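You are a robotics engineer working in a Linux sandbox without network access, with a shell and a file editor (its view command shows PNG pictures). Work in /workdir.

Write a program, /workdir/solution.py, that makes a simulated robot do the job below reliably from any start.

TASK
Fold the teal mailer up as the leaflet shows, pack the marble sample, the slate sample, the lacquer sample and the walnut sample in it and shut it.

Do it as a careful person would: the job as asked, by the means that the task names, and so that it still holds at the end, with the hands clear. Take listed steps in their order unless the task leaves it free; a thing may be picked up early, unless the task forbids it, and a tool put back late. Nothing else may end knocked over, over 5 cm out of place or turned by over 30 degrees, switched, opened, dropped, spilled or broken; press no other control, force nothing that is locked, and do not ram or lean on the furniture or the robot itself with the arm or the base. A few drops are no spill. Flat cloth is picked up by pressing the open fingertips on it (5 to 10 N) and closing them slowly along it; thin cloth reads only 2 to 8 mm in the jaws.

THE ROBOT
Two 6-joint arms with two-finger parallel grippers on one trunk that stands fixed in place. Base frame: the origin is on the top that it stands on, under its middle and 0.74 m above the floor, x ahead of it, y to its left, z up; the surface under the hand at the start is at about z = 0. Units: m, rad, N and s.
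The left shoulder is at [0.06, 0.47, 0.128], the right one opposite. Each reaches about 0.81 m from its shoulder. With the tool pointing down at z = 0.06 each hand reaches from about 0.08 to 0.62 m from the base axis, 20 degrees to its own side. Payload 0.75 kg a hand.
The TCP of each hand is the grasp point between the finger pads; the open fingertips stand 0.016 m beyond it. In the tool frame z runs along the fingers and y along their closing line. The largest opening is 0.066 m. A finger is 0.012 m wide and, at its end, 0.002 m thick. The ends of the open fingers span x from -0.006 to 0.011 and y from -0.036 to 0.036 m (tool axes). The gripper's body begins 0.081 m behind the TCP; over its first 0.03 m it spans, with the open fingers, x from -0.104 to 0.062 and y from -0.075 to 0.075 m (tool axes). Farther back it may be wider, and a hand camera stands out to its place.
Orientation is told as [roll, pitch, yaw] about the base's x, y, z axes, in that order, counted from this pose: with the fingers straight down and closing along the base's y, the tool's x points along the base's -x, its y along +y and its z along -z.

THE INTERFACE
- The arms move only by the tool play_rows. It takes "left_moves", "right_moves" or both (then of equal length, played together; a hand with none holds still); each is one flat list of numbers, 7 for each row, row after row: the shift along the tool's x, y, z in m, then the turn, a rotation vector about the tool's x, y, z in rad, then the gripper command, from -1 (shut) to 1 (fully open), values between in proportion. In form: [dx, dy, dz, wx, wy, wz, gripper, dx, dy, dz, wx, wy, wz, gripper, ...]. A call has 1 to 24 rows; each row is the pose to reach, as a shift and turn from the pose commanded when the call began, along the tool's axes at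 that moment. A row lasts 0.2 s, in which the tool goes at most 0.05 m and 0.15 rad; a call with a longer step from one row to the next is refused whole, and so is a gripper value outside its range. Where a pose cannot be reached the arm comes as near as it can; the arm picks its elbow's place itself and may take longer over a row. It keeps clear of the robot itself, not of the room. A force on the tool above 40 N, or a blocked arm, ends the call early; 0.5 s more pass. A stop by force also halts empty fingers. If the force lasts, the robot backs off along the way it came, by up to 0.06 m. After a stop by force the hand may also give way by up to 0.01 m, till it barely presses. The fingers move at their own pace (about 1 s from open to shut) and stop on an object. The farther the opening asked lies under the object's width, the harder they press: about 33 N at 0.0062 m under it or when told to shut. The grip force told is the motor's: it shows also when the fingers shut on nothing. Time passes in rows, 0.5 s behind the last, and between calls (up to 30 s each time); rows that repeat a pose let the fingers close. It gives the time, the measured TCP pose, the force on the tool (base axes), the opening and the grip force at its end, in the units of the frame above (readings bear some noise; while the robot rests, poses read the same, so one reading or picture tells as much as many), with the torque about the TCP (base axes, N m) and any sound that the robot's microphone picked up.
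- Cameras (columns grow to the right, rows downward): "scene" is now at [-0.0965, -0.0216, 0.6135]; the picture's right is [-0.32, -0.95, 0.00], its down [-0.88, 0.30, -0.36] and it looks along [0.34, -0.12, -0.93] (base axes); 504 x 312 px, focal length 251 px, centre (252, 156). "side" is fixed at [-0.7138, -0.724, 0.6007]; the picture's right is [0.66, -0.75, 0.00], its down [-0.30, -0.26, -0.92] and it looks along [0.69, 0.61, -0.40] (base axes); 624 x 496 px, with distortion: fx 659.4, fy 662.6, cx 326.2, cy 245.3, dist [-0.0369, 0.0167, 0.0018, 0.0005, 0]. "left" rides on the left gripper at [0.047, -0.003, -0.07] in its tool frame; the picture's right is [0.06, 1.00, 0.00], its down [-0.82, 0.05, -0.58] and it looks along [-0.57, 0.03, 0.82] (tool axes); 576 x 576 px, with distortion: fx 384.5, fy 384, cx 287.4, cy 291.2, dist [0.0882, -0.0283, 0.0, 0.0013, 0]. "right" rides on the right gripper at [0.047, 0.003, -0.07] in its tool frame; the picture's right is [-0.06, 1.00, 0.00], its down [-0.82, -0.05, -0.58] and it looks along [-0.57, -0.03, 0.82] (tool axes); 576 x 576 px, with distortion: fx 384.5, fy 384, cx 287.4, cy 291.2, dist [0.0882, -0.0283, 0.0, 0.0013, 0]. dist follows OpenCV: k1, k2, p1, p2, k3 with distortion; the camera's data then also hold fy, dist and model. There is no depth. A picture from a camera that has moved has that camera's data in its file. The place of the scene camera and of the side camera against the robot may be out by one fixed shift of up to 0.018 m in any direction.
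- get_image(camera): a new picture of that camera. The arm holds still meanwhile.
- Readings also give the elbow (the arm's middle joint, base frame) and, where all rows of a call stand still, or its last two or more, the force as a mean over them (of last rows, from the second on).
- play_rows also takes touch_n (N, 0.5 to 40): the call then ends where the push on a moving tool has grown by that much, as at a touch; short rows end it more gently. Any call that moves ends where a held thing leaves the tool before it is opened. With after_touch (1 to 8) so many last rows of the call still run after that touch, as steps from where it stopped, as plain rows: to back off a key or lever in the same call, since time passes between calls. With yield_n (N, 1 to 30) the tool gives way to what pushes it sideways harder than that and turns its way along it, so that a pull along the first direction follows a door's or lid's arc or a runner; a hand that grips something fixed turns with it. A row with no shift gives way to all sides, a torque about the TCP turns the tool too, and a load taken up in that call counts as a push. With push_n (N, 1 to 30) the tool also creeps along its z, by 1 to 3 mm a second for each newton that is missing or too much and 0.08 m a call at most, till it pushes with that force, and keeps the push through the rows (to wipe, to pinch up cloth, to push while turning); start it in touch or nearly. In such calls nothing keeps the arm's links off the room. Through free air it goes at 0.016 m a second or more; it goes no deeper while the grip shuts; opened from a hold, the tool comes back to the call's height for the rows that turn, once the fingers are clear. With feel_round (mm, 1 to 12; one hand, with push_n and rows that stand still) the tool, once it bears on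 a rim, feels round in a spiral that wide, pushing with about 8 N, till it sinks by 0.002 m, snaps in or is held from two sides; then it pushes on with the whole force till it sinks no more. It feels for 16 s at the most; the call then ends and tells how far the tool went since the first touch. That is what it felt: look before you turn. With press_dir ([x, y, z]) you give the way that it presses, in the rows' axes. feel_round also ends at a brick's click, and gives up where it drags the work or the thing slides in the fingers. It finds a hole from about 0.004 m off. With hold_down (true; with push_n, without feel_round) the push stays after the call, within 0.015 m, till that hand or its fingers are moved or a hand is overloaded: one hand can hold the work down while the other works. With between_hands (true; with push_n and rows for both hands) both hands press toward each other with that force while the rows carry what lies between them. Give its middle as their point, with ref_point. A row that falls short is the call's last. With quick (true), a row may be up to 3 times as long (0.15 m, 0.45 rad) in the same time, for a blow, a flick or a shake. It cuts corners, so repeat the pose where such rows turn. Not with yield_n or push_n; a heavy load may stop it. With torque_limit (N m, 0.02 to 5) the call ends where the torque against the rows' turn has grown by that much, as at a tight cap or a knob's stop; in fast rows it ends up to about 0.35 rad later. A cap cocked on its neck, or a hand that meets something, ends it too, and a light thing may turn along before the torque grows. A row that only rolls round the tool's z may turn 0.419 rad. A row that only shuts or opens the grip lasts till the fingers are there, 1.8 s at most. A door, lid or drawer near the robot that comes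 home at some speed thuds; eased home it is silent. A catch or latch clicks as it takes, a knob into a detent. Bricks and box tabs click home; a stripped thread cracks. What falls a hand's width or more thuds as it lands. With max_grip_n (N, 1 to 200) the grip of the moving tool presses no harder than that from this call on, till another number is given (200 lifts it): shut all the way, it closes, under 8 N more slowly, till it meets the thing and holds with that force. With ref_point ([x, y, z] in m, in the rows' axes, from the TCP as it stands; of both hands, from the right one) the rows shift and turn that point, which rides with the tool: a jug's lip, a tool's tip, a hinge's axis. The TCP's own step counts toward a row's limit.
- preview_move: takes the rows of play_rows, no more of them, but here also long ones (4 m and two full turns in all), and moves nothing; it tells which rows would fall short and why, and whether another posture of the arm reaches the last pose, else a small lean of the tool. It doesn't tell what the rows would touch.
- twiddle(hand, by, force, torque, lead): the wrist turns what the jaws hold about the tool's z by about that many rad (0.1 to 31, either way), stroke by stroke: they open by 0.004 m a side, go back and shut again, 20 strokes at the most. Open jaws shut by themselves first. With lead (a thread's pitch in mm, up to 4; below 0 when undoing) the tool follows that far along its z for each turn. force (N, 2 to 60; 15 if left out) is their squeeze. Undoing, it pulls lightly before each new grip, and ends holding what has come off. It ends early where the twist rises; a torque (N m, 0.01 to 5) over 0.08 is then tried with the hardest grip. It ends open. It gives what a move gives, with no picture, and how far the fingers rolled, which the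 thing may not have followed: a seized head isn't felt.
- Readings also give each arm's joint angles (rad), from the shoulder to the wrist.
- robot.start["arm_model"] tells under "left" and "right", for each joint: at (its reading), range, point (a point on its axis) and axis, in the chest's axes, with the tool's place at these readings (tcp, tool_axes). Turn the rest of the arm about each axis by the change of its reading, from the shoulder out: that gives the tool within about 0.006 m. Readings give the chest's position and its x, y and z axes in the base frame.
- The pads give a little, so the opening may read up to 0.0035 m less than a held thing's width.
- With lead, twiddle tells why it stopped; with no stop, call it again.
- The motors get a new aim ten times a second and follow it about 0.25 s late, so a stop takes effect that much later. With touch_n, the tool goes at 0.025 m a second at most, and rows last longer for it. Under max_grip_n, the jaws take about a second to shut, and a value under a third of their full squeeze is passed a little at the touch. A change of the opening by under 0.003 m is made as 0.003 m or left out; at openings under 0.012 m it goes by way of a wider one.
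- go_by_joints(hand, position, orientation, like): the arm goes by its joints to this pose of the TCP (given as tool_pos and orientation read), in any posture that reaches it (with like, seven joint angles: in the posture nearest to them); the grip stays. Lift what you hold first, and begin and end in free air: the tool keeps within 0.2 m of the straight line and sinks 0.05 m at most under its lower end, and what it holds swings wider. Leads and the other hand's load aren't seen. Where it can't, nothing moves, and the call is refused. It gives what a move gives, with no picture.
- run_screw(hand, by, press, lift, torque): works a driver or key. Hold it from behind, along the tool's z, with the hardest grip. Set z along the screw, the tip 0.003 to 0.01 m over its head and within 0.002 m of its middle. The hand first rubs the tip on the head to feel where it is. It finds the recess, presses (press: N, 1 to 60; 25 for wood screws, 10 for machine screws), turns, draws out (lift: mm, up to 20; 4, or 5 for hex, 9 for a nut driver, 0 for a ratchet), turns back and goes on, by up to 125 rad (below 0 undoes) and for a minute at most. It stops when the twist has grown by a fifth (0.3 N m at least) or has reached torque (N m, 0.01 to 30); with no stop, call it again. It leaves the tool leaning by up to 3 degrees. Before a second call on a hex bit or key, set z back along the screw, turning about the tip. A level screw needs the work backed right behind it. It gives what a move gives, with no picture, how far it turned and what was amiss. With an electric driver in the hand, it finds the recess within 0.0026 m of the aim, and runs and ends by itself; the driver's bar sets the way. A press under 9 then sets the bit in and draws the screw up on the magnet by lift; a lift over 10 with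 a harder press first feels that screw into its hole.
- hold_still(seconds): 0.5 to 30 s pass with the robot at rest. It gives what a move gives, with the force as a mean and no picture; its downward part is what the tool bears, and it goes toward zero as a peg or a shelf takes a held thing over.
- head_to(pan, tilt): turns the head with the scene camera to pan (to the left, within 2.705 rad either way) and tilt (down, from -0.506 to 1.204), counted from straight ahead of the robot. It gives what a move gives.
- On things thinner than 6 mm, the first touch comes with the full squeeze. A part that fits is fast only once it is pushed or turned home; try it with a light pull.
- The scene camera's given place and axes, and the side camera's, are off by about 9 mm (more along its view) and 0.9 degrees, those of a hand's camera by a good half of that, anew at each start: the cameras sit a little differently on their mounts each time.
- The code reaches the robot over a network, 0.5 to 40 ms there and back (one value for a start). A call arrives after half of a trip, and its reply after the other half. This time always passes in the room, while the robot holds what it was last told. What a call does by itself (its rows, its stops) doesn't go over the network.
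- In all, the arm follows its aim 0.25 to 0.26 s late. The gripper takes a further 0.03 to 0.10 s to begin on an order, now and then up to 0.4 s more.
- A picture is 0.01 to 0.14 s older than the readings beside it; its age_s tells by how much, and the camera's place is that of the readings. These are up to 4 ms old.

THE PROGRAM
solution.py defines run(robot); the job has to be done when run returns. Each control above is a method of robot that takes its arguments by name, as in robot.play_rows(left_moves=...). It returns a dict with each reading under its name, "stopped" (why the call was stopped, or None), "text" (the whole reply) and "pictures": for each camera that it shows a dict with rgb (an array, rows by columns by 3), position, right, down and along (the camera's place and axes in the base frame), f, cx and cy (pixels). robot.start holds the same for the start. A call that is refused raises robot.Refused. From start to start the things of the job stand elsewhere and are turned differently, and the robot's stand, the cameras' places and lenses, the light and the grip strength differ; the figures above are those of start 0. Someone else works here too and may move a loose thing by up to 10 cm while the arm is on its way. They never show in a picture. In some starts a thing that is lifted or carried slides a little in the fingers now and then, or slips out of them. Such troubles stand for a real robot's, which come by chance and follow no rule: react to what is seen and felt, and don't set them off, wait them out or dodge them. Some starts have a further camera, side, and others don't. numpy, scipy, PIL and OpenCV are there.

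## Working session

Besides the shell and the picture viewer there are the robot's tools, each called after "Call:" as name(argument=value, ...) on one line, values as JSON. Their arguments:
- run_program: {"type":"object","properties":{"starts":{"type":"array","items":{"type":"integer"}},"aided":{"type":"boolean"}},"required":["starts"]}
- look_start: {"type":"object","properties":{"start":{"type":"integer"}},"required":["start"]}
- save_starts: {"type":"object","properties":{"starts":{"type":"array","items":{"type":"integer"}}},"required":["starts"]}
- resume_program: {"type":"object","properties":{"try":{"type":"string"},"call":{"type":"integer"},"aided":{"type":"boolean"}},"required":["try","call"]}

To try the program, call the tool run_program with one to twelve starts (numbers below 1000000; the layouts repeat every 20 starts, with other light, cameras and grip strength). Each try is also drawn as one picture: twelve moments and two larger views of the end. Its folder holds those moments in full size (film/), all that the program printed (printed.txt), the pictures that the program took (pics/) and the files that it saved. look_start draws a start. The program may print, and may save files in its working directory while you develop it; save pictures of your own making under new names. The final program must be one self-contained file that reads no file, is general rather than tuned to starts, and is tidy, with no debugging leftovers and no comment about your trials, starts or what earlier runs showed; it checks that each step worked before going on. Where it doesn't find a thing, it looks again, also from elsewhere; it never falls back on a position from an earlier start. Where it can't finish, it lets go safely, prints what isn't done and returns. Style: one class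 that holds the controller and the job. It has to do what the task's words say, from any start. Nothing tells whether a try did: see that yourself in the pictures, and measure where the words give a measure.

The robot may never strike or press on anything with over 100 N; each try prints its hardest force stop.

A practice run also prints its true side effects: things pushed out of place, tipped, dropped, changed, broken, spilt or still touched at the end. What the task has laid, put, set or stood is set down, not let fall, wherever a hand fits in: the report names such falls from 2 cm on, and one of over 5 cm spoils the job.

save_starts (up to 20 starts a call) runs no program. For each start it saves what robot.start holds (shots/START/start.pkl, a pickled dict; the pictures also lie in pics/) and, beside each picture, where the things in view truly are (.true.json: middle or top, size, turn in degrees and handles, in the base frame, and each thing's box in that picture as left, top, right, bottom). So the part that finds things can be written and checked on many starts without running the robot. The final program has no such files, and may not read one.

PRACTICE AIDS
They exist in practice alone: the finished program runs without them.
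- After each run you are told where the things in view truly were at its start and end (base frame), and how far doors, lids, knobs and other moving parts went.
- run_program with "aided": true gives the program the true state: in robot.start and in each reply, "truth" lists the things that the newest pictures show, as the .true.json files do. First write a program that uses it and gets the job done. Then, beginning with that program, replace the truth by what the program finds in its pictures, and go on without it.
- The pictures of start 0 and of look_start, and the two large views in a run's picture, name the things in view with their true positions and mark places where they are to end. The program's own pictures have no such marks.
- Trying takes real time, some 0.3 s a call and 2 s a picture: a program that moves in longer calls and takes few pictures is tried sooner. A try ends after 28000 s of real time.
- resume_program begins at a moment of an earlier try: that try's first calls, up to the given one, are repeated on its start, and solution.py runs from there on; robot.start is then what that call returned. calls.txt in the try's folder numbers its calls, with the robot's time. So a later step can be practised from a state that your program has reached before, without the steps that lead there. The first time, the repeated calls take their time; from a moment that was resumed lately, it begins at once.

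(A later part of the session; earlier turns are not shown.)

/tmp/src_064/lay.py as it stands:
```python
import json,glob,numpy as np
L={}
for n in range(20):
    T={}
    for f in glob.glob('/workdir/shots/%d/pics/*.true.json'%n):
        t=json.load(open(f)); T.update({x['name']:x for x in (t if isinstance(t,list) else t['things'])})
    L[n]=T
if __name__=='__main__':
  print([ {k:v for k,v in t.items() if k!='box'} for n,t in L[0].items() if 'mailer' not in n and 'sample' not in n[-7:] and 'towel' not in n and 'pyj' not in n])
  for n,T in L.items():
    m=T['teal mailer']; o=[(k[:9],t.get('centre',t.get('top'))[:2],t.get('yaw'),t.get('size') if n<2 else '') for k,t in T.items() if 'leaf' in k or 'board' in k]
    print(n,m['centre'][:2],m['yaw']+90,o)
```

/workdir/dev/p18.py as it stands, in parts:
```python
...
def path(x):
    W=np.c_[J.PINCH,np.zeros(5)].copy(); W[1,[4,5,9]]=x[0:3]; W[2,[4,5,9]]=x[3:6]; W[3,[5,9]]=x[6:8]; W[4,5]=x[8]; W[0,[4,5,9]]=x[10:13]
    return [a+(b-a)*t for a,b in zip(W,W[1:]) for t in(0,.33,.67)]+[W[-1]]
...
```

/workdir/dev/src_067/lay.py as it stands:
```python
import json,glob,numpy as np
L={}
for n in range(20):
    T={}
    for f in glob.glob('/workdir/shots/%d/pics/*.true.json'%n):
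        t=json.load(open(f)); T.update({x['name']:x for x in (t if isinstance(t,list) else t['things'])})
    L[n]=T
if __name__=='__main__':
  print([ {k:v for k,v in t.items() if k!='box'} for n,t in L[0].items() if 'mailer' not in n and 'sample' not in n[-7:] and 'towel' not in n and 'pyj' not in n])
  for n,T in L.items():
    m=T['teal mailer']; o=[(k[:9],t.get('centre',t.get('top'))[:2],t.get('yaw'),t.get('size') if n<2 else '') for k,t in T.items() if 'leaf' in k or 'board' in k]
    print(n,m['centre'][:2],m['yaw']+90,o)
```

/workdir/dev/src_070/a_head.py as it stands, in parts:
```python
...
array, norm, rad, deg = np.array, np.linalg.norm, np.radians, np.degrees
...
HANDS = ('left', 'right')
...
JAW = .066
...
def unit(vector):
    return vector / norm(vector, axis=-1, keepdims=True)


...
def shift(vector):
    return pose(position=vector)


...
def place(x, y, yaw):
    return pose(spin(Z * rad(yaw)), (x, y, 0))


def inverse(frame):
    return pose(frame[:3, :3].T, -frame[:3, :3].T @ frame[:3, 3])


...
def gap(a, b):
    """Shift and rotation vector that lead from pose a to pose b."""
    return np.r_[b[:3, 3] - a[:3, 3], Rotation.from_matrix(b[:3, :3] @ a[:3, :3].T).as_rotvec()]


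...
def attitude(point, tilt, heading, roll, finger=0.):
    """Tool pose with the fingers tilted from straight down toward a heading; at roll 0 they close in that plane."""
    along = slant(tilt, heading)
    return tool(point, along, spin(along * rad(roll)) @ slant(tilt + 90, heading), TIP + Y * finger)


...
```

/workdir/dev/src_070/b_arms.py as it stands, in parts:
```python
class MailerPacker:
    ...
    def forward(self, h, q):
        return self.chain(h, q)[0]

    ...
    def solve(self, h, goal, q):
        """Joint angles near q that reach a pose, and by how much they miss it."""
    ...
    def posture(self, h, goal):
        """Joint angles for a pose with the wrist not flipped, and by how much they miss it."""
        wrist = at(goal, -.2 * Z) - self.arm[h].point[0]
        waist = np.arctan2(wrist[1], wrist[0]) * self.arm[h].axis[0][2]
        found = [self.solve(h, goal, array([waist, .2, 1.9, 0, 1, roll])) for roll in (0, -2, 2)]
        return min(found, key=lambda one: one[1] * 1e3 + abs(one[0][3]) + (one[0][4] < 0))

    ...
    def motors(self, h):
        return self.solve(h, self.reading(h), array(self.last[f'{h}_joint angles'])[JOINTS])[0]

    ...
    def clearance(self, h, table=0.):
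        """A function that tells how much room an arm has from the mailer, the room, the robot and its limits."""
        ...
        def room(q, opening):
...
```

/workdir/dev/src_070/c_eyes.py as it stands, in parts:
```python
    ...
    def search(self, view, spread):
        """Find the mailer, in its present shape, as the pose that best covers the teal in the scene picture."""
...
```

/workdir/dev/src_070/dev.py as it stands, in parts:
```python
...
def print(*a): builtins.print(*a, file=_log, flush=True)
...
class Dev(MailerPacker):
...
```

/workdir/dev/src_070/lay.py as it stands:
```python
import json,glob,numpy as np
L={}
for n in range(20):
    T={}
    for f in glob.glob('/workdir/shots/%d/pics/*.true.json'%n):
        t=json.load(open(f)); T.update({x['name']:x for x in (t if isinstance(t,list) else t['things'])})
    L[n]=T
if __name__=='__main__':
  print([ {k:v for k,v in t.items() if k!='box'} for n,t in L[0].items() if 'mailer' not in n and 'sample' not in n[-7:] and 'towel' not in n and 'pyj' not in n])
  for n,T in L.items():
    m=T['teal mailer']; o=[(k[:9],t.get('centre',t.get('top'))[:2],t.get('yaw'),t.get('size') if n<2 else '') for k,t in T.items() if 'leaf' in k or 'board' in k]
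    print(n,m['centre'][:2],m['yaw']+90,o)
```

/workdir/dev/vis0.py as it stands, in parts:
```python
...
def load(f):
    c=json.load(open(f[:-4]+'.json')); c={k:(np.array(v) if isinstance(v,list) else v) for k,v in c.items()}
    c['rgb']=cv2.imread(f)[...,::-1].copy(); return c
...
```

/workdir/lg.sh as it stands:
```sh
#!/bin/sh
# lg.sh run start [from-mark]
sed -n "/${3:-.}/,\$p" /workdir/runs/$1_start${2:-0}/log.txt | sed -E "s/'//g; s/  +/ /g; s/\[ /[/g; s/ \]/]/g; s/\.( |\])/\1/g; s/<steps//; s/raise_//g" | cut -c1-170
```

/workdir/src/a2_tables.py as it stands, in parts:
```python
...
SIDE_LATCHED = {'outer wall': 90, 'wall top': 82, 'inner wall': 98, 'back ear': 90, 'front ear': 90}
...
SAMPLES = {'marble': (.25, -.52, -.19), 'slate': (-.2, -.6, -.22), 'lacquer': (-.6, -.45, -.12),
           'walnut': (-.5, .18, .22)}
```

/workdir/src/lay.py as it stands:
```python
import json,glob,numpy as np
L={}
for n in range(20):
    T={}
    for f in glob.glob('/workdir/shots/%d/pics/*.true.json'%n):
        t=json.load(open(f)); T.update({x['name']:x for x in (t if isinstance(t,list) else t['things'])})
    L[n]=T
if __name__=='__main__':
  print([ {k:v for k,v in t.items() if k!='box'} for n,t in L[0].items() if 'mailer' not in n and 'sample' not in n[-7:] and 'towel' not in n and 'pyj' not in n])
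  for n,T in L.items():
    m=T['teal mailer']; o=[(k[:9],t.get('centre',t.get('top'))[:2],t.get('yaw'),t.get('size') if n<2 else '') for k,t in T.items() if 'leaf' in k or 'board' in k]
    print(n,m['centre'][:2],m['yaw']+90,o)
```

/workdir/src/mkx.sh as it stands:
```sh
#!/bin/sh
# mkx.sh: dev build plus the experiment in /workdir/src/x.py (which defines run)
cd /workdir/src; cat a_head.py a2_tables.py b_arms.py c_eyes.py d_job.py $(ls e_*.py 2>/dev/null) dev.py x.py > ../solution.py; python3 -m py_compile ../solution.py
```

```bash
cd /workdir/src; python3 - <<'EOF'
from lay import L
import numpy as np
for n in range(20):
    print(n,' '.join('%s(%.0f,%.0f y%.0f d%.0f)'%(k[0],*(np.array(L[n][k+' sample']['centre'][:2])*1000),L[n][k+' sample']['yaw'],np.hypot(L[n][k+' sample']['centre'][0]-.06,L[n][k+' sample']['centre'][1]+.47)*1000) for k in('marble','slate','lacquer','walnut')), [ (k,np.round(v['centre'][:2],2).tolist()) for k,v in L[n].items() if 'sample' not in k and 'mailer' not in k and 'centre' in v and v['centre'][1]<-.1][:3])
EOF
```

```text
0 m(141,-230 y179 d253) s(56,-318 y179 d152) l(63,-225 y173 d245) w(134,-324 y173 d164) [('blue pyjama top', [0.32, -0.4])]
1 m(39,-116 y-92 d355) s(126,-202 y-92 d276) l(33,-194 y-98 d277) w(133,-124 y-98 d354) [('blue pyjama top', [0.32, -0.4])]
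2 m(260,-118 y-173 d405) s(189,-216 y-173 d285) l(182,-123 y-179 d368) w(266,-211 y-179 d331) [('blue pyjama top', [0.32, -0.4])]
3 m(151,-228 y0 d259) s(233,-138 y0 d374) l(229,-232 y-6 d292) w(155,-135 y-6 d348) [('blue pyjama top', [0.32, -0.4])]
4 m(229,-119 y174 d390) s(137,-200 y174 d281) l(151,-108 y168 d373) w(214,-212 y168 d300) [('blue pyjama top', [0.27, -0.4])]
5 m(161,-223 y9 d267) s(229,-121 y9 d388) l(239,-215 y3 d312) w(151,-129 y3 d353) [('blue pyjama top', [0.32, -0.4])]
6 m(74,-129 y-96 d341) s(154,-221 y-96 d266) l(62,-206 y-102 d264) w(167,-144 y-102 d343) [('blue pyjama top', [0.32, -0.4])]
7 m(42,-130 y-79 d340) s(146,-195 y-79 d288) l(53,-208 y-85 d262) w(135,-118 y-85 d360) [('blue pyjama top', [0.32, -0.4])]
8 m(123,-212 y163 d266) s(17,-272 y163 d203) l(50,-184 y157 d286) w(90,-300 y157 d173) [('blue pyjama top', [0.32, -0.4])]
9 m(89,-131 y-77 d340) s(195,-192 y-77 d309) l(102,-208 y-83 d265) w(182,-116 y-83 d374) [('blue pyjama top', [0.32, -0.4])]
10 m(125,-174 y-155 d303) s(88,-290 y-155 d182) l(53,-203 y-161 d267) w(160,-261 y-161 d232) [('blue pyjama top', [0.32, -0.4])]
11 m(65,-290 y-20 d180) s(174,-235 y-20 d261) l(137,-321 y-26 d168) w(102,-204 y-26 d269) [('blue pyjama top', [0.32, -0.4])]
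12 m(35,-335 y21 d137) s(80,-222 y21 d249) l(109,-311 y15 d166) w(6,-246 y15 d230) [('blue pyjama top', [0.32, -0.4])]
13 m(68,-225 y-120 d245) s(105,-341 y-120 d137) l(25,-290 y-126 d183) w(147,-276 y-126 d213) []
14 m(121,-168 y-151 d308) s(93,-287 y-151 d186) l(51,-202 y-157 d268) w(163,-252 y-157 d241) [('blue pyjama top', [0.32, -0.4])]
15 m(1,-223 y-75 d254) s(109,-279 y-75 d197) l(17,-299 y-81 d176) w(93,-203 y-81 d269) [('blue pyjama top', [0.32, -0.4])]
16 m(28,-331 y-3 d143) s(115,-245 y-3 d232) l(106,-339 y-9 d139) w(38,-237 y-9 d234) [('blue pyjama top', [0.32, -0.4])]
17 m(126,-253 y129 d227) s(5,-246 y129 d231) l(81,-190 y123 d281) w(50,-309 y123 d161) [('blue pyjama top', [0.32, -0.4])]
18 m(263,-210 y105 d330) s(155,-153 y105 d331) l(247,-134 y99 d385) w(171,-229 y99 d265) [('blue pyjama top', [0.32, -0.4])]
19 m(158,-219 y145 d269) s(38,-245 y145 d226) l(97,-171 y139 d301) w(100,-293 y139 d181) [('blue pyjama top', [0.32, -0.4])]
```

```bash
cd /workdir/src; cat > x.py <<'EOF'
def run(robot):
    sys.path.insert(0, '/workdir/src'); from lay import L
    s = Dev(robot); h = 'right'; s.box = place(.24, .07, 0); out = []
    s.angle.update({'front wall': 90, 'back wall': 90}); [s.angle.update({f'{k} {n}': a for n, a in SIDE_LATCHED.items()}) for k in HANDS]
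    here, q0 = s.arm[h].aim, s.motors(h); room = s.clearance(h, -1); foot = s.arm[h].point[0]
    for n in range(20):
        for name in SAMPLES:
            t = L[n][name + ' sample']; p = np.r_[t['centre'][:2], 0]
            if norm((p - foot)[:2]) > .2: continue
            for quarter, tilt in product(range(4), (0, 12, -12, 22, -22, 32)):
                G = attitude(p + .004 * Z, tilt, t['yaw'] + 90 * quarter, 90); q, miss = s.posture(h, G); res = []
                if miss > .002: continue
                q1, m = s.solve(h, shift(.1 * Z) @ G, q); inward = unit((foot - p) * (1, 1, 0))
                P = [s.forward(h, x) for x in np.linspace(q0, q1, 13)[1:]] + [shift(d * inward) @ G for d in (-.02, -.01, 0, .005, .01, .015, .02, .03)]
                rows = []
                for T in P: rows += np.r_[gap(np.eye(4), inverse(here) @ T), 1].tolist()
                try: tx = robot.preview_move(right_moves=rows)['text']
                except Exception as e: tx = 'REFUSED ' + str(e)
                out.append((n, name, p, quarter, tilt, q, room(q, JAW), tx))
    pickle.dump(out, open('prev.pkl', 'wb'))
EOF
./mkx.sh; cat lay.py
```

```text
import json,glob,numpy as np
L={}
for n in range(20):
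    T={}
    for f in glob.glob('/workdir/shots/%d/pics/*.true.json'%n):
        t=json.load(open(f)); T.update({x['name']:x for x in (t if isinstance(t,list) else t['things'])})
    L[n]=T
if __name__=='__main__':
  print([ {k:v for k,v in t.items() if k!='box'} for n,t in L[0].items() if 'mailer' not in n and 'sample' not in n[-7:] and 'towel' not in n and 'pyj' not in n])
  for n,T in L.items():
    m=T['teal mailer']; o=[(k[:9],t.get('centre',t.get('top'))[:2],t.get('yaw'),t.get('size') if n<2 else '') for k,t in T.items() if 'leaf' in k or 'board' in k]
    print(n,m['centre'][:2],m['yaw']+90,o)
```

Call:
run_program(starts=[11], aided=true)

```text
start 11: the program ran to its end; ended at 14 s after 395 calls; force stops 0; side effects: none; picture: runs/079_start11/film.png
truly, at the start (base frame, m): teal mailer middle [0.132, 0.177, 0.002], turned -106.0 degrees; marble sample middle [0.065, -0.29, 0.014], turned -20.0 degrees; teal mailer inside top [0.136, 0.175, 0.003], turned -106.0 degrees; slate sample middle [0.174, -0.235, 0.014], turned -20.0 degrees; lacquer sample middle [0.137, -0.321, 0.014], turned -26.0 degrees; walnut sample middle [0.102, -0.204, 0.014], turned -26.0 degrees; blue pyjama top middle [0.324, -0.4, 0.029], its own corners (two of the hem, then the upper outer ends) [[0.372, -0.42, 0.002], [0.306, -0.414, 0.001], [0.238, -0.42, 0.001], [0.389, -0.362, 0.001]], the middle of its top edge [0.269, -0.385, 0.022], 20% lying open; fingertip towel middle [0.454, 0.679, 0.019], its own corners [[0.475, 0.755, 0.003], [0.546, 0.674, 0.003], [0.334, 0.617, 0.003], [0.465, 0.736, 0.029]], 33% lying open; teal mailer left inner wall middle [0.188, 0.368, 0.002], turned to 0.0 degrees (shut 90.0, open 0.0); sample board middle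 [0.119, -0.262, 0.005], turned -23.0 degrees; fingertip towel middle [0.28, 0.71, 0.023], its own corners [[0.336, 0.695, 0.003], [0.292, 0.608, 0.003], [0.227, 0.621, 0.003], [0.358, 0.745, 0.003]], 27% lying open; teal mailer left lid wing middle [0.341, 0.23, 0.002], turned to 0.0 degrees (shut 90.0, open 0.0); teal mailer left back ear middle [0.254, 0.268, 0.002], turned to 0.0 degrees (shut 90.0, open 0.0); teal mailer left wall top middle [0.178, 0.335, 0.002], turned to 0.0 degrees (shut 90.0, open 0.0); teal mailer left outer wall middle [0.169, 0.301, 0.002], turned to 0.0 degrees (shut 90.0, open 0.0); mailer leaflet middle [0.557, 0.12, 0.133], turned -100.0 degrees
truly, at the end (base frame, m): teal mailer middle [0.132, 0.177, 0.002], turned -106.0 degrees; marble sample middle [0.065, -0.29, 0.014], turned -20.0 degrees; teal mailer inside top [0.136, 0.175, 0.003], turned -106.0 degrees; slate sample middle [0.174, -0.235, 0.014], turned -20.0 degrees; lacquer sample middle [0.137, -0.321, 0.014], turned -26.0 degrees; walnut sample middle [0.102, -0.204, 0.014], turned -26.0 degrees; blue pyjama top middle [0.324, -0.4, 0.029], its own corners (two of the hem, then the upper outer ends) [[0.372, -0.42, 0.002], [0.306, -0.414, 0.001], [0.238, -0.42, 0.001], [0.389, -0.362, 0.001]], the middle of its top edge [0.269, -0.385, 0.022], 20% lying open; fingertip towel middle [0.454, 0.679, 0.019], its own corners [[0.475, 0.755, 0.003], [0.546, 0.674, 0.003], [0.334, 0.617, 0.003], [0.465, 0.736, 0.029]], 33% lying open; teal mailer left inner wall middle [0.188, 0.368, 0.002], turned to 0.0 degrees (shut 90.0, open 0.0); sample board middle [0.119, -0.262, 0.005], turned -23.0 degrees; fingertip towel middle [0.28, 0.71, 0.023], its own corners [[0.336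, 0.695, 0.003], [0.292, 0.608, 0.003], [0.227, 0.621, 0.003], [0.358, 0.745, 0.003]], 27% lying open; teal mailer left lid wing middle [0.341, 0.23, 0.002], turned to 0.0 degrees (shut 90.0, open 0.0); teal mailer left back ear middle [0.254, 0.268, 0.002], turned to 0.0 degrees (shut 90.0, open 0.0); teal mailer left wall top middle [0.178, 0.335, 0.002], turned to 0.0 degrees (shut 90.0, open 0.0); teal mailer left outer wall middle [0.169, 0.301, 0.002], turned to 0.0 degrees (shut 90.0, open 0.0); mailer leaflet middle [0.557, 0.12, 0.133], turned -100.0 degrees
truly, parts that move: teal mailer left inner wall turns from 90 (shut) to 0 (open) degrees: 0 at the start, 0 to 0 on the way, 0 at the end; teal mailer left lid wing turns from 90 (shut) to 0 (open) degrees: 0 at the start, 0 to 0 on the way, 0 at the end; teal mailer left back ear turns from 90 (shut) to 0 (open) degrees: 0 at the start, 0 to 0 on the way, 0 at the end; teal mailer left wall top turns from 90 (shut) to 0 (open) degrees: 0 at the start, 0 to 0 on the way, 0 at the end; teal mailer left outer wall turns from 90 (shut) to 0 (open) degrees: 0 at the start, 0 to 0 on the way, 0 at the end
```

```bash
cd /tmp; cat > /tmp/prev4.py <<'EOF'
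import pickle,re,numpy as np,collections
O=pickle.load(open('/workdir/runs/079_start11/prev.pkl','rb')); ds=(-20,-10,0,5,10,15,20,30); G=collections.defaultdict(list)
for n,name,p,quarter,tilt,q,room,t in O:
    m=re.search(r'row ([\d, ]+) \(',t)
    if 'every row' in t: mg='>30'
    elif 'body' in t:
        r=int(m[1].split(',')[0]); mg='%d'%ds[r-13] if r>=13 else 'early%d'%r
    else: mg='J'+(m[1].split(',')[0] if m else t[:30])
    G[n,name,round(np.hypot(p[0]-.06,p[1]+.47)*1000)].append('q%dt%d:%s(r%.0f)'%(quarter,tilt,mg,room*1000)) if not(mg[0] in '-e0') else 0
for k,v in G.items(): print(k,' '.join(v))
EOF
python3 /tmp/prev4.py
```

```text
(0, 'slate', 152) q1t0:30(r4) q1t12:>30(r31) q1t22:>30(r52) q1t32:>30(r72) q3t12:J9(r-89) q3t22:J9(r-104)
(0, 'walnut', 164) q0t22:5(r32) q0t32:10(r45) q1t0:30(r11) q1t12:>30(r37) q1t22:>30(r57) q1t32:>30(r77) q3t0:15(r-38) q3t-12:>30(r-15) q3t-22:>30(r8)
(8, 'walnut', 173) q0t0:10(r13) q0t12:10(r9) q0t-12:10(r21) q0t-22:10(r30) q1t0:>30(r17) q1t12:>30(r44) q1t22:>30(r65) q1t32:>30(r82) q2t0:15(r15) q2t12:10(r23) q2t-12:10(r10) q2t22:10(r32) q2t32:15(r43) q3t0:J9(r-38) q3t12:J9(r-58) q3t-12:J9(r-11) q3t22:J9(r-68) q3t-22:J9(r5) q3t32:J9(r-72)
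(10, 'slate', 182) q0t0:30(r22) q0t12:30(r39) q0t-12:20(r7) q0t22:>30(r54) q0t32:>30(r69) q1t0:30(r22) q1t12:>30(r46) q1t-12:20(r-1) q1t22:>30(r66) q1t32:>30(r56) q2t0:J11(r18) q2t12:J11(r4) q2t-12:J11(r35) q2t22:J11(r-4) q2t-22:J11(r49) q2t32:J11(r-9) q3t0:20(r-0) q3t12:10(r-8) q3t-12:>30(r15) q3t-22:>30(r33)
(11, 'marble', 180) q0t0:15(r19) q0t12:15(r30) q0t-12:5(r12) q0t22:20(r41) q0t32:30(r53) q1t0:J9(r-25) q1t12:J9(r-42) q1t-12:J9(r-1) q1t22:J9(r-51) q1t-22:J9(r15) q1t32:J9(r-54) q2t0:15(r17) q2t12:5(r11) q2t-12:15(r28) q2t-22:20(r38) q3t0:>30(r21) q3t12:>30(r48) q3t-12:5(r-5) q3t22:>30(r69) q3t32:>30(r69)
(11, 'lacquer', 168) q2t0:5(r11) q2t12:5(r14) q2t-12:5(r12) q3t0:>30(r14) q3t12:>30(r41) q3t22:>30(r63) q3t32:>30(r83)
(12, 'marble', 137) q0t0:J11(r-15) q0t12:J11(r-18) q0t-12:J11(r-8) q0t22:J11(r-17) q0t-22:J11(r1) q0t32:J11(r-12) q1t-12:10(r-45) q1t-22:20(r-21) q3t12:15(r21) q3t22:30(r41) q3t32:>30(r59)
(12, 'lacquer', 166) q0t0:J12(r8) q0t12:J12(r-4) q0t-12:J12(r24) q0t22:J12(r-11) q0t-22:J12(r35) q0t32:J12(r-14) q1t0:10(r-16) q1t-12:30(r-2) q1t-22:>30(r17) q2t0:5(r12) q2t12:10(r28) q2t22:20(r42) q2t32:30(r57) q3t0:20(r13) q3t12:30(r36) q3t-12:5(r-10) q3t22:>30(r56) q3t32:>30(r74)
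(13, 'slate', 137) q0t0:5(r-5) q0t12:20(r20) q0t22:30(r41) q0t32:>30(r58) q2t0:J10(r-64) q2t12:J10(r-86) q2t-12:J9(r-45) q2t22:J10(r-83) q2t-22:J9(r-21)
(13, 'lacquer', 183) q0t0:30(r23) q0t12:>30(r43) q0t-12:15(r4) q0t22:>30(r60) q0t32:>30(r77) q1t0:20(r23) q1t12:30(r44) q1t-12:5(r3) q1t22:>30(r62) q1t32:>30(r80) q2t0:J10(r18) q2t12:J10(r0) q2t-12:J10(r31) q2t22:J10(r-12) q2t-22:J10(r43) q2t32:J10(r-21) q3t0:10(r16) q3t-12:30(r26) q3t-22:>30(r40)
(14, 'slate', 186) q0t0:30(r24) q0t12:>30(r43) q0t-12:30(r7) q0t22:>30(r60) q0t-22:10(r-5) q0t32:>30(r76) q1t0:30(r25) q1t12:>30(r47) q1t-12:20(r3) q1t22:>30(r66) q1t32:>30(r57) q2t0:J11(r20) q2t12:J11(r4) q2t-12:J11(r38) q2t22:J11(r-7) q2t-22:J11(r48) q2t32:J11(r-14) q3t0:30(r12) q3t12:10(r-1) q3t-12:>30(r24) q3t-22:>30(r40)
(15, 'slate', 197) q0t0:>30(r32) q0t12:>30(r57) q0t-12:>30(r7) q0t22:>30(r68) q0t-22:15(r-13) q0t32:>30(r54) q1t0:J12(r28) q1t12:J12(r15) q1t-12:J12(r43) q1t22:J12(r8) q1t-22:J12(r57) q1t32:J12(r4) q2t0:>30(r6) q2t12:30(r-7) q2t-12:>30(r25) q2t-22:>30(r38) q3t0:>30(r31) q3t12:>30(r47) q3t-12:>30(r18) q3t22:>30(r61) q3t-22:20(r10) q3t32:>30(r76)
(15, 'lacquer', 176) q0t0:>30(r19) q0t12:>30(r47) q0t22:>30(r62) q0t32:>30(r49) q1t0:J12(r16) q1t12:J12(r21) q1t-12:J12(r16) q1t22:J12(r28) q1t-22:J12(r18) q1t32:J12(r37) q2t0:J8(r-40) q2t12:J8(r-64) q2t22:J8(r-80) q2t32:J8(r-90) q3t0:10(r16) q3t12:5(r16) q3t-12:5(r20) q3t22:5(r19) q3t-22:5(r26) q3t32:5(r25)
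(16, 'marble', 143) q1t0:J9(r-61) q1t12:J9(r-72) q1t-12:J9(r-39) q1t22:J9(r-71) q1t-22:J9(r-14) q1t32:J9(r-77) q3t0:15(r-1) q3t12:>30(r24) q3t22:>30(r44) q3t32:>30(r63)
(16, 'lacquer', 139) q1t-12:20(r-45) q1t-22:30(r-19) q3t0:15(r-3) q3t12:30(r22) q3t22:>30(r42) q3t32:>30(r60)
(17, 'walnut', 161) q0t-12:15(r-9) q0t-22:30(r10) q1t12:10(r23) q1t22:20(r37) q1t32:30(r52) q2t0:10(r10) q2t12:30(r33) q2t22:>30(r53) q2t32:>30(r72) q3t0:J11(r5) q3t12:J11(r-6) q3t-12:J11(r20) q3t22:J11(r-11) q3t-22:J11(r32) q3t32:J11(r-13)
(19, 'walnut', 181) q0t0:20(r18) q0t12:5(r7) q0t-12:30(r32) q0t-22:30(r46) q1t0:>30(r22) q1t12:>30(r47) q1t-12:15(r-3) q1t22:>30(r67) q1t32:>30(r87) q2t0:20(r21) q2t12:30(r36) q2t-12:10(r9) q2t22:30(r50) q2t32:>30(r64) q3t0:J10(r-10) q3t12:J10(r-21) q3t-12:J10(r9) q3t22:J10(r-27) q3t-22:J10(r30) q3t32:J10(r-44)
```

```bash
cd /workdir; ls runs | tail -32 | tr '\n' ' '; ./lg.sh 070 17 'MARK pack_the_lacq' | head -24; ./lg.sh 070 18 'MARK bring_the' | head -40; ./lg.sh 070 17 'MARK the_back_wall\|MARK raise_the_back' | head -40
```

```text
066_start4 067_start0 067_start1 067_start2 067_start3 067_start4 067_start5 067_start6 067_start7 068_start1 069_start1 070_start0 070_start10 070_start11 070_start13 070_start14 070_start15 070_start16 070_start17 070_start18 070_start19 070_start8 070_start9 071_start13 072_start13 073_start13 074_start13 075_start13 076_start13 077_start13 078_start11 079_start11 MARK pack_the_lacquer_sample call 663 t 924.3
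B 664 scene w93 (0 -2 y-1) ?55 ?53 ?53 ?53
B 669 right w89 (-0 3 y-1)
B 674 right 
Trying to pack the walnut sample: the sample is not where it was seen.
L 680 regroup [238 69 1] e [-1.7 0.8 0.4] s81 l50 r50 
L 683 regroup [238 69 1] e [-1.2 1 0.6] s82 
L 685 contents<arrived [238 69 1] e [-1.1 0.9 0.7] s81 
 filled 3.87 m[34 37 11] t0 s[38 -36 11] t0 l[-20 35 11] t0
B 686 scene w91 (-1 -0 y1) ?54 ?53 ?51 ?46
B 689 right w92 (-0 3 y1)
B 692 right w91 (1 2 y0)
 at 698 took q2 t0 h3.2 r tip [-147.2 -309 9.1] err [-1.1 1.2 0.9] F 1 w 48.6
L 703 approach<put [238 69 1] e [-1.4 0.6 0.4] s77 r87 
 at 708 put r tip [-24.1 -37.5 7.8] err [-1.8 -1.5 -0.2] F 2 w 48.6
L 713 contents<arrived [237 66 1] e [-1.6 1.5 0.3] s81 
 filled 4.98 m[33 36 11] t0 s[38 -36 11] t0 l[-21 35 11] t0 w[-21 -38 11] t0
MARK pack_the_walnut_sample call 714 t 987.6
L 718 approach<grip_lid [238 66 1] e [-0.7 1 0.3] s80 r64 
L 726 grip_lid<fold_wing [238 66 1] e [-1.4 0.7 0.4] s82 
L 729 approach<sweep [237 65 1] e [-2.1 0.1 0.1] s77 l53 
 at 742 left lid wing l tip [35.6 54.8 127.1] err [-0.5 -0.7 0] F 1 w 0.0
L 746 sweep<fold_wing [238 64 1] e [-2 -1.1 0.8] s61 l75 llwi 83(-1) 
MARK fold_in_the_left_lid_wing call 750 t 1039.5
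MARK bring_the_mailer_to_the_samples call 521 t 744.6
B 522 scene w93 (4 -2 y-3) l90 (4 -1 y1) s87 (3 1 y-0) m87 (11 -7 y1) ?59
B 526 right m62 (3 -0 y9)
B 531 right m52 (-6 -11 y36)
Trying to pack the marble sample: the fingers have come down on something.
L 540 regroup [239 70 0] e [3.7 -0.3 0.4] s85 l50 r50 
L 543 regroup [239 70 0] e [4.1 -0.5 0.3] s85 
L 545 contents<arrived [239 70 0] e [4.2 -0.5 0.3] s85 
 filled 0.04 
B 546 scene w93 (3 -2 y-3) l90 (4 -1 y-1) s89 (3 1 y-0) m87 (8 -8 y5) ?59
B 552 right m66 (1 1 y-12)
B 557 right m64 (5 -1 y1) m17 (-24 -13 y85)
 at 564 took q0 t0 h3.9 r tip [34.5 -275.3 8.5] err [1.5 -0.2 -0.4] F 1 w 49.1
L 570 approach<put [240 71 0] e [4.9 0.9 0.3] s69 r74 
 at 575 put r tip [34.4 34.8 17.7] err [-0.2 -0.2 -2.7] F 3 w 49.1
L 580 contents<arrived [239 70 0] e [4.3 -0.2 0.3] s85 
 filled 1.34 m[35 36 11] t0
MARK pack_the_marble_sample call 581 t 816.7
B 582 scene w93 (3 -1 y-2) l91 (4 0 y0) s87 (3 1 y-0) ?59 ?51
B 587 right s96 (2 1 y-3)
B 592 right s91 (1 1 y-1)
 at 599 took q2 t0 h3.6 r tip [-83.3 -220.1 8.5] err [1.2 1.1 -0.1] F 2 w 49.4
L 603 approach<put [239 70 0] e [4.2 -0.1 0.2] s80 r94 
 at 608 put r tip [34.4 -36.4 15.1] err [-0.3 -0.4 -1.1] F 1 w 49.4
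L 614 contents<arrived [238 68 1] e [4.4 -0.2 0.2] s83 
 filled 2.58 m[35 36 11] t0 s[33 -36 11] t0
MARK pack_the_slate_sample call 615 t 860.3
B 616 scene w93 (4 -1 y-3) l90 (4 0 y0) ?58 ?54 ?52
B 622 right l92 (5 2 y-1)
B 627 right l94 (2 2 y1)
 at 631 took q0 t12 h5.0 r tip [8 -182.7 12.3] err [0.8 1.1 1.1] F 1 w 48.9
L 637 approach<put [238 68 1] e [4 0.4 0.4] s81 r90 
 at 642 put r tip [-21.7 35.7 16.2] err [0.8 0.7 -0.1] F 2 w 48.9
L 647 contents<arrived [238 67 1] e [4.3 -0.5 0.2] s85 
 filled 3.21 m[35 36 11] t0 s[33 -36 11] t0 l[-27 36 11] t0
MARK pack_the_lacquer_sample call 648 t 910.3
B 649 scene w93 (4 -2 y-1) ?61 ?59 ?53 ?49
B 652 right w87 (1 2 y1)
B 654 right w75 (5 2 y0)
 at 659 took q0 t0 h3.9 r tip [-63.2 -289.5 9.2] err [3.3 3.4 0.3] F 2 w 48.9
MARK the_back_wall call 163 t 250.6
L 165 slide<front_wall [255 207 -2] e [-3.2 0.6 0.2] s84 bwa 84(-0) 
L 174 approach<press_on [255 207 -2] e [-3.5 0.6 0.3] s82 r69 
 bear bear<press_on z -0.7 r tip [1.1 -111.3 3.4] err [-0.2 0.1 -0.2] F 24 w 0.0
L 187 approach<pry [255 207 -2] e [-3.4 1 0.3] s83 l85 
 bear bear<pry z 0.8 l tip [-119 -73.1 28.3] err [0.1 -0 0.1] F 13 w 64.2
 !! 193 pry<front_wall stopped in row 2 (left hand): the force on the tool passed its limit at 40 N (the readings are from after the stop)
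 at 194 slid l tip [-108.6 -72.1 29.2] err [1.4 1.8 0.9] F 3 w 66.1
 at 195 slid l tip [-107.3 -71.7 29.1] err [0.7 2.1 0.9] F 3 w 65.7
 at 196 slid l tip [-106.6 -72 29.1] err [-0.6 1.8 0.9] F 4 w 66.1
 at 197 slid l tip [-106.3 -72.3 29] err [-2.2 1.5 0.9] F 6 w 66.1
 at 198 slid l tip [-106.1 -72.4 28.7] err [-3.9 1.5 0.6] F 7 w 66.1
L 203 pry<front_wall [254 205 -2] e [-3.2 1.4 0.5] s81 l85 
L 206 approach<pry [254 205 -2] e [-3.3 1.4 0.3] s82 l83 
 bear bear<pry z 0.9 l tip [-119.3 -73.5 28.2] err [0.1 0 -0] F 9 w 64.2
 at 213 slid l tip [-104.8 -69.4 28.9] err [5.3 4.3 0.6] F 5 w 66.1
 at 214 slid l tip [-104.8 -69.4 28.9] err [3.3 4.3 0.6] F 6 w 66.1
 at 215 slid l tip [-104.8 -69.6 28.8] err [1.3 4.2 0.6] F 12 w 66.1
 at 216 slid l tip [-104.7 -69.6 28.9] err [-0.7 4.2 0.6] F 11 w 66.1
 at 217 slid l tip [-104.8 -69.7 28.8] err [-2.7 4.1 0.6] F 13 w 66.1
 at 218 slid l tip [-104.7 -70 28.8] err [-4.6 3.9 0.6] F 14 w 66.1
L 223 pry<front_wall [256 204 -2] e [-3.6 1.3 0.1] s80 l85 
L 226 approach<pry [256 204 -2] e [-3.2 1.1 0.1] s83 l85 
 bear bear<pry z 0.6 l tip [-118.1 -70.2 28.1] err [0.1 -0.1 0.2] F 9 w 64.2
 at 231 slid l tip [-105.5 -68.1 29.6] err [4.4 5.6 1.6] F 7 w 66.1
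 at 232 slid l tip [-105.6 -68.3 29.3] err [2.4 5.4 1.3] F 9 w 66.1
 at 233 slid l tip [-105.5 -68.6 29.1] err [0.5 5.2 1.1] F 7 w 66.1
 at 234 slid l tip [-105.4 -68.8 28.8] err [-1.4 5 0.8] F 13 w 66.1
 at 235 slid l tip [-105.4 -68.9 28.8] err [-3.4 4.9 0.8] F 13 w 66.1
 at 236 slid l tip [-105.3 -69.1 28.8] err [-5.2 4.8 0.8] F 16 w 66.1
 at 237 slid l tip [-105.3 -69.1 28.8] err [-7.2 4.8 0.8] F 19 w 65.7
L 242 pry<front_wall [260 202 -2] e [-3.3 0.9 0.4] s83 l87 fwa 15(-1) 
 at 255 front wall l tip [-19.6 -72.9 30.5] err [0.5 0 -1.8] F 7 w 0.0
L 259 front_wall [261 201 -3] e [-2.7 1 0] s76 l92 rfe -14(-1) fwa 88(-1) lfe -14(-1) 
MARK the_front_wall call 260 t 349.5
L 265 approach<grip_front_wall [261 202 -3] e [-2.9 1.7 0.2] s78 l65 
L 269 grip_front_wall<hold_for [261 201 -3] e [-2.3 1.4 0.2] s84 fwa 91(-3) 
L 272 carry<hold_for [256 207 0] e [-2.2 0.8 0.4] s83 
L 279 approach<sweep [254 207 0] e [-2.6 0.5 0.4] s81 r88 
 at 292 right back ear r tip [36.7 -59.8 19] err [-0.3 0.7 -1.1] F 1 w 0.0
```

```bash
cd /workdir; ls runs/070_start17/pics | grep -E '^(669|674|689|692)' ; ls runs/070_start18/pics | grep -E '^(526|531|552|557)'; python3 - <<'EOF'
import cv2,glob,numpy as np
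ims=[]
for r,ns in (('070_start17',(669,674,692)),('070_start18',(526,531,557))):
    row=[]
    for n in ns:
        f=sorted(glob.glob('/workdir/runs/%s/pics/%03d_right.png'%(r,n))); print(f)
        row.append(cv2.resize(cv2.imread(f[0]),(420,420)) if f else np.zeros((420,420,3),np.uint8))
    ims.append(np.hstack(row))
cv2.imwrite('/tmp/m.png',np.vstack(ims))
EOF
cat src/ts1.py
```

```text
689_scene.json
689_scene.png
[]
[]
[]
[]
[]
[]
import pickle,json,glob,time,sys
sys.path.insert(0,'/workdir/src'); from lay import L
src=''.join(open('/workdir/src/'+f).read() for f in('a_head.py','a2_tables.py','b_arms.py','c_eyes.py','d_job.py','e_a_samples.py'))
exec(src)
np.set_printoptions(precision=2,suppress=True,linewidth=200)
class R:
    def __init__(s,n): s.start=pickle.load(open('/workdir/shots/%d/start.pkl'%n,'rb'))
    def get_image(s,camera): return s.start
def draw(s,v,bl,k=2):
    im=cv2.resize(np.uint8(v.rgb.clip(0,255)*(.6+.4*v.clear[...,None]))[...,::-1].copy(),None,fx=k,fy=k,interpolation=cv2.INTER_CUBIC)
    for b in bl:
        P=at(place(*b.middle[:2],b.yaw),[(x*.02,y*.025,b.middle[2]+.008) for x,y in((1,1),(1,-1),(-1,-1),(-1,1))]); p=(project(v,s.camera_pose(v,s.state),P)[0]+.5)*k
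        cv2.polylines(im,[np.int32(p)],True,(0,255,0) if b.score>.45 else (0,0,255)); cv2.putText(im,'%.0f'%(b.score*100),np.int32(p[0]).tolist(),0,.4,(0,0,255),1)
    return im
if __name__=='__main__':
  ims=[]
  for n in range(20):
    s=MailerPacker(R(n)); t0=time.time(); bl=s.blocks('scene',(.17,-.2),.25); t=time.time()-t0; out=''
    used=set()
    for name in('marble','slate','lacquer','walnut'):
        T=L[n][name+' sample']; i=min(range(len(bl)),key=lambda i:norm(bl[i].middle[:2]-T['centre'][:2])); b=bl[i]
        if norm(b.middle[:2]-T['centre'][:2])<.035: used.add(i); out+=' %s %.0f y%+.0f %s'%(name[0],b.score*100,(b.yaw-T['yaw']+90)%180-90,(b.tone*100).round().astype(int))
        else: out+=' %s MISSED'%name[0]
    print(n,'%.1fs'%t,re.sub(r'\s+',' ',out),'| false',[round(b.score*100) for i,b in enumerate(bl) if i not in used][:2])
    im=draw(s,s.seen,bl); c=project(s.seen,s.camera_pose(s.seen,s.state),array([np.mean([L[n][k+' sample']['centre'] for k in('marble','slate')],0)]))[0][0]*2
    ims.append(cv2.getRectSubPix(im,(240,200),(float(c[0]),float(c[1]))))
  cv2.imwrite('/tmp/m.png',np.vstack([np.hstack(ims[i:i+5]) for i in range(0,20,5)]))
```

```bash
cd /workdir; ls runs/070_start17/pics | grep right | tail -14 | tr '\n' ' '; echo; sed -n '668,696p' runs/070_start17/calls.txt | cut -c1-100; ls runs/070_start17; cat src/rp.py
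```

```text
716_right.json 716_right.png 719_right.json 719_right.png 730_right.json 730_right.png 745_right.json 745_right.png 793_right.json 793_right.png 813_right.json 813_right.png 821_right.json 821_right.png 
668 931.9 s play_rows
669 931.9 s get_image
670 932.9 s play_rows
671 933.8 s play_rows
672 934.5 s play_rows
673 935.2 s play_rows
674 935.2 s get_image
675 936.1 s play_rows
676 937.4 s play_rows
677 938.3 s play_rows
678 938.4 s get_image
679 938.4 s get_image
680 938.5 s get_image
681 940.1 s play_rows
682 944.9 s play_rows
683 944.9 s get_image
684 946.1 s play_rows
685 946.1 s get_image
686 946.2 s get_image
687 950.9 s play_rows
688 951.6 s play_rows
689 951.6 s get_image
690 952.6 s play_rows
691 953.4 s play_rows
692 953.4 s get_image
693 954.3 s play_rows
694 955.1 s play_rows
695 955.8 s play_rows
696 957.1 s play_rows
calls.txt
film
film.png
log.txt
looks.pkl
pics
printed.txt
solution.py
state_bring_the_mailer_to_the_samples.pkl
state_calibrate_the_left_arm.pkl
state_calibrate_the_right_arm.pkl
state_crease_the_tuck_flap.pkl
state_find_the_mailer.pkl
state_fold_in_the_left_ears.pkl
state_fold_in_the_left_lid_wing.pkl
state_fold_in_the_right_ears.pkl
state_fold_in_the_right_lid_wing.pkl
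state_fold_the_left_wall.pkl
state_fold_the_right_wall.pkl
state_pack_the_lacquer_sample.pkl
state_pack_the_marble_sample.pkl
state_pack_the_slate_sample.pkl
state_pack_the_walnut_sample.pkl
state_raise_the_back_wall.pkl
state_raise_the_front_wall.pkl
state_shut_the_lid.pkl
state_take_the_hands_away.pkl
"""rp.py run start n1,n2,.. : replay looks, draw overlays to /tmp/m.png"""
import pickle,json,glob,time,sys
src=''.join(open('/workdir/src/'+f).read() for f in('a_head.py','a2_tables.py','b_arms.py','c_eyes.py'))
exec(src); exec(open('/workdir/src/draw.py').read())
np.set_printoptions(precision=1,suppress=True,linewidth=200)
MailerPacker.fitted=lambda *a:0
def looks(d):
    f=open(d+'/looks.pkl','rb')
    while True:
        try: yield pickle.load(f)
        except EOFError: return
def make(start):
    class R: pass
    R.start=pickle.load(open('/workdir/shots/%d/start.pkl'%(start%20),'rb')); return MailerPacker(R)
def files(d):
    calls=[int(l.split()[0]) for l in open(d+'/calls.txt') if 'get_image' in l]
    pics=sorted([f for f in glob.glob(d+'/pics/*.png') if '/000_' not in f],key=lambda f:int(f.split('/')[-1].split('_')[0]))
    return dict(zip(calls[::-1],pics[::-1]))
def views(s,d,L):
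    out=[]; F=files(d)
    for n,c,p,last in L['shots']:
        s.last=last; p=dict(p); p['rgb']=cv2.imread(F[n])[...,::-1]; s.picture=lambda c:p
        v=s.snap(c); v.w=s.width(c) if c in HANDS else 0; out.append(v)
    return out
def restore(s,L):
    P=L['prior']; s.state,s.doubt,s.angle,s.box=P['state'].copy(),P['doubt'].copy(),dict(P['angle']),P['box']
    for h in HANDS: s.arm[h].seen_at=P['seen'][h]
if __name__=='__main__':
    d='/workdir/runs/%s_start%s'%tuple(sys.argv[1:3]); s=make(int(sys.argv[2])); want=[int(x) for x in sys.argv[3].split(',')]; ims=[]; cams=sys.argv[4] if len(sys.argv)>4 else 'lr'
    for L in looks(d):
        if L['n'] not in want: continue
        restore(s,L); V=views(s,d,L); s.absorb(V,L['prior']['drift'])
        print(L['n'],{k:round(float(v),2) for k,v in s.agreement.items()},{n:(round(a),round(s.angle[n]-a)) for n,a in L['truth'][0].items() if abs(s.angle[n]-a)>4})
        for v in V:
            if v.camera[0] in cams:
                im=overlay(s,v,s.state,.75 if v.q is not None else 2,'%d %s'%(L['n'],v.camera))
                if v.q is None:
                    c=project(v,s.camera_pose(v,s.state),at(s.box,(.05,0,.05)))[0]*2; im=cv2.getRectSubPix(im,(432,432),(float(c[0]),float(c[1])))
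                ims.append(im)
    cols=min(4,len(ims)); ims+=[0*ims[0]]*(-len(ims)%cols)
    cv2.imwrite('/tmp/m.png',np.vstack([np.hstack(ims[i:i+cols]) for i in range(0,len(ims),cols)]))
```

```bash
cd /workdir; cat > /tmp/show.py <<'EOF'
import sys,glob,cv2,numpy as np
def files(d):
    calls=[int(l.split()[0]) for l in open(d+'/calls.txt') if 'get_image' in l]
    pics=sorted([f for f in glob.glob(d+'/pics/*.png') if '/000_' not in f],key=lambda f:int(f.split('/')[-1].split('_')[0]))
    return dict(zip(calls[::-1],pics[::-1]))
rows=[]
for a in sys.argv[1:]:
    r,st,ns=a.split(':'); F=files('/workdir/runs/%s_start%s'%(r,st))
    rows.append(np.hstack([cv2.resize(cv2.imread(F[int(n)]),(400,400)) for n in ns.split(',')]))
cv2.imwrite('/tmp/m.png',np.vstack(rows))
EOF
python3 /tmp/show.py 070:17:669,674,692 070:18:526,531,557
```

```text
(no output)
```

View /tmp/m.png

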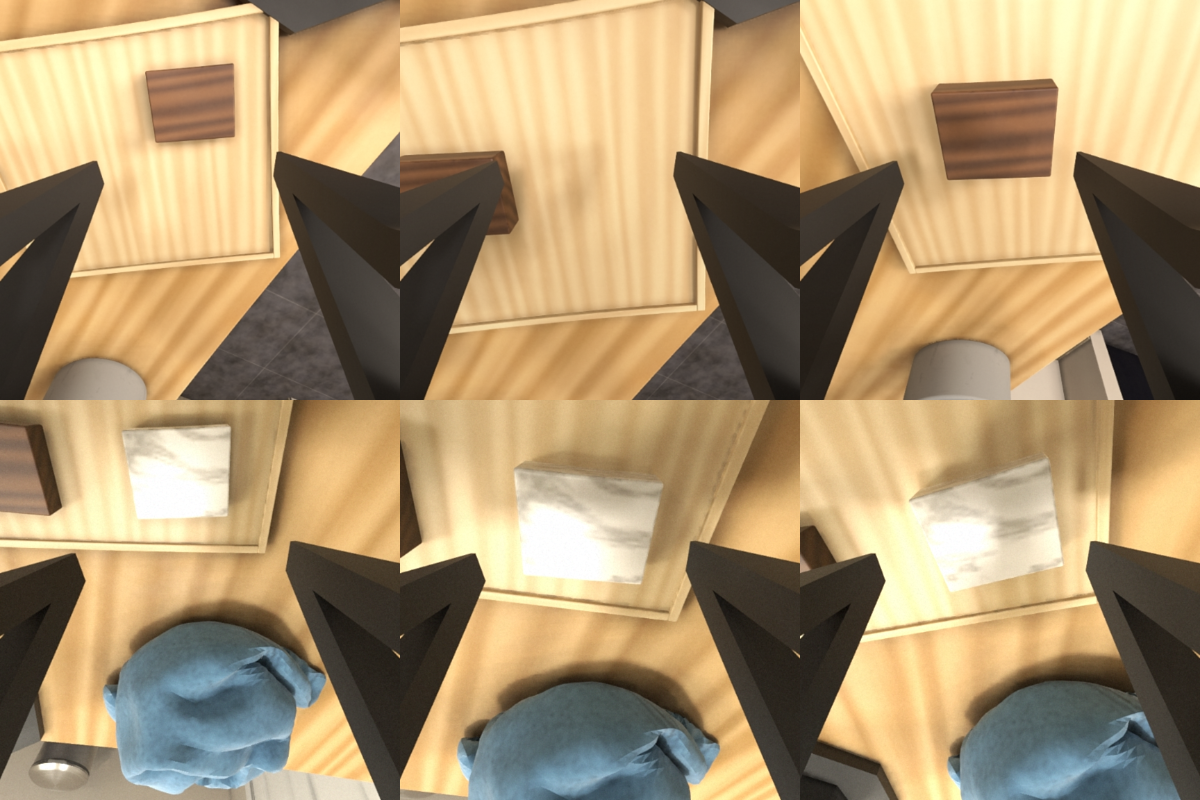

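```bash
cd /workdir; ls runs/070_start18/pics | sed -n '20,26p'; cat runs/070_start18/pics/$(ls runs/070_start18/pics | grep right.json | tail -1); grep -h '^B .* right' runs/06[4-9]*/log.txt runs/070*/log.txt | awk '{print $4}' | sed -E 's/([a-z?])([0-9]+)/\1 \2/' | awk '{a[$1]=a[$1]" "$2} END{for(k in a) print k, a[k]}'
```

```text
020_scene.png
021_left.json
021_left.png
024_scene.json
024_scene.png
025_left.json
025_left.png
{"position": [0.2031, -0.0391, 0.1976], "right": [0.999, -0.0169, -0.041], "down": [-0.0164, -0.9998, 0.0137], "along": [-0.0412, -0.013, -0.9991], "f": 384.5, "cx": 287.4, "cy": 291.2, "fy": 384.0, "dist": [0.0882, -0.0283, 0.0, 0.0013, 0], "model": "radial", "age_s": 0.022}  
w  89 91 92 93 85 86 87 90 88 92 77 91 94 90 86 83 84 82 83 83 74 77 86 82 91 92 89 92 91 87 75 90 86 89 91 92 90
l  90 88 95 96 97 94 97 97 98 96 96 96 99 98 95 98 93 95 90 92 90 97 95 96 91 93 88 97 85 90 96 96 76 76 87 92 92 94 96 96 97 97 87 88
m  83 80 61 94 94 81 90 86 94 93 89 80 88 93 94 94 92 65 69 80 65 75 63 60 66 92 92 88 87 68 70 62 52 66 64 85 91 67 68 75 72
s  90 89 98 96 91 93 95 95 97 96 95 96 93 96 95 94 95 91 89 84 88 90 81 83 96 94 90 92 94 91 96 91 95 93 97 96 83 84
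```

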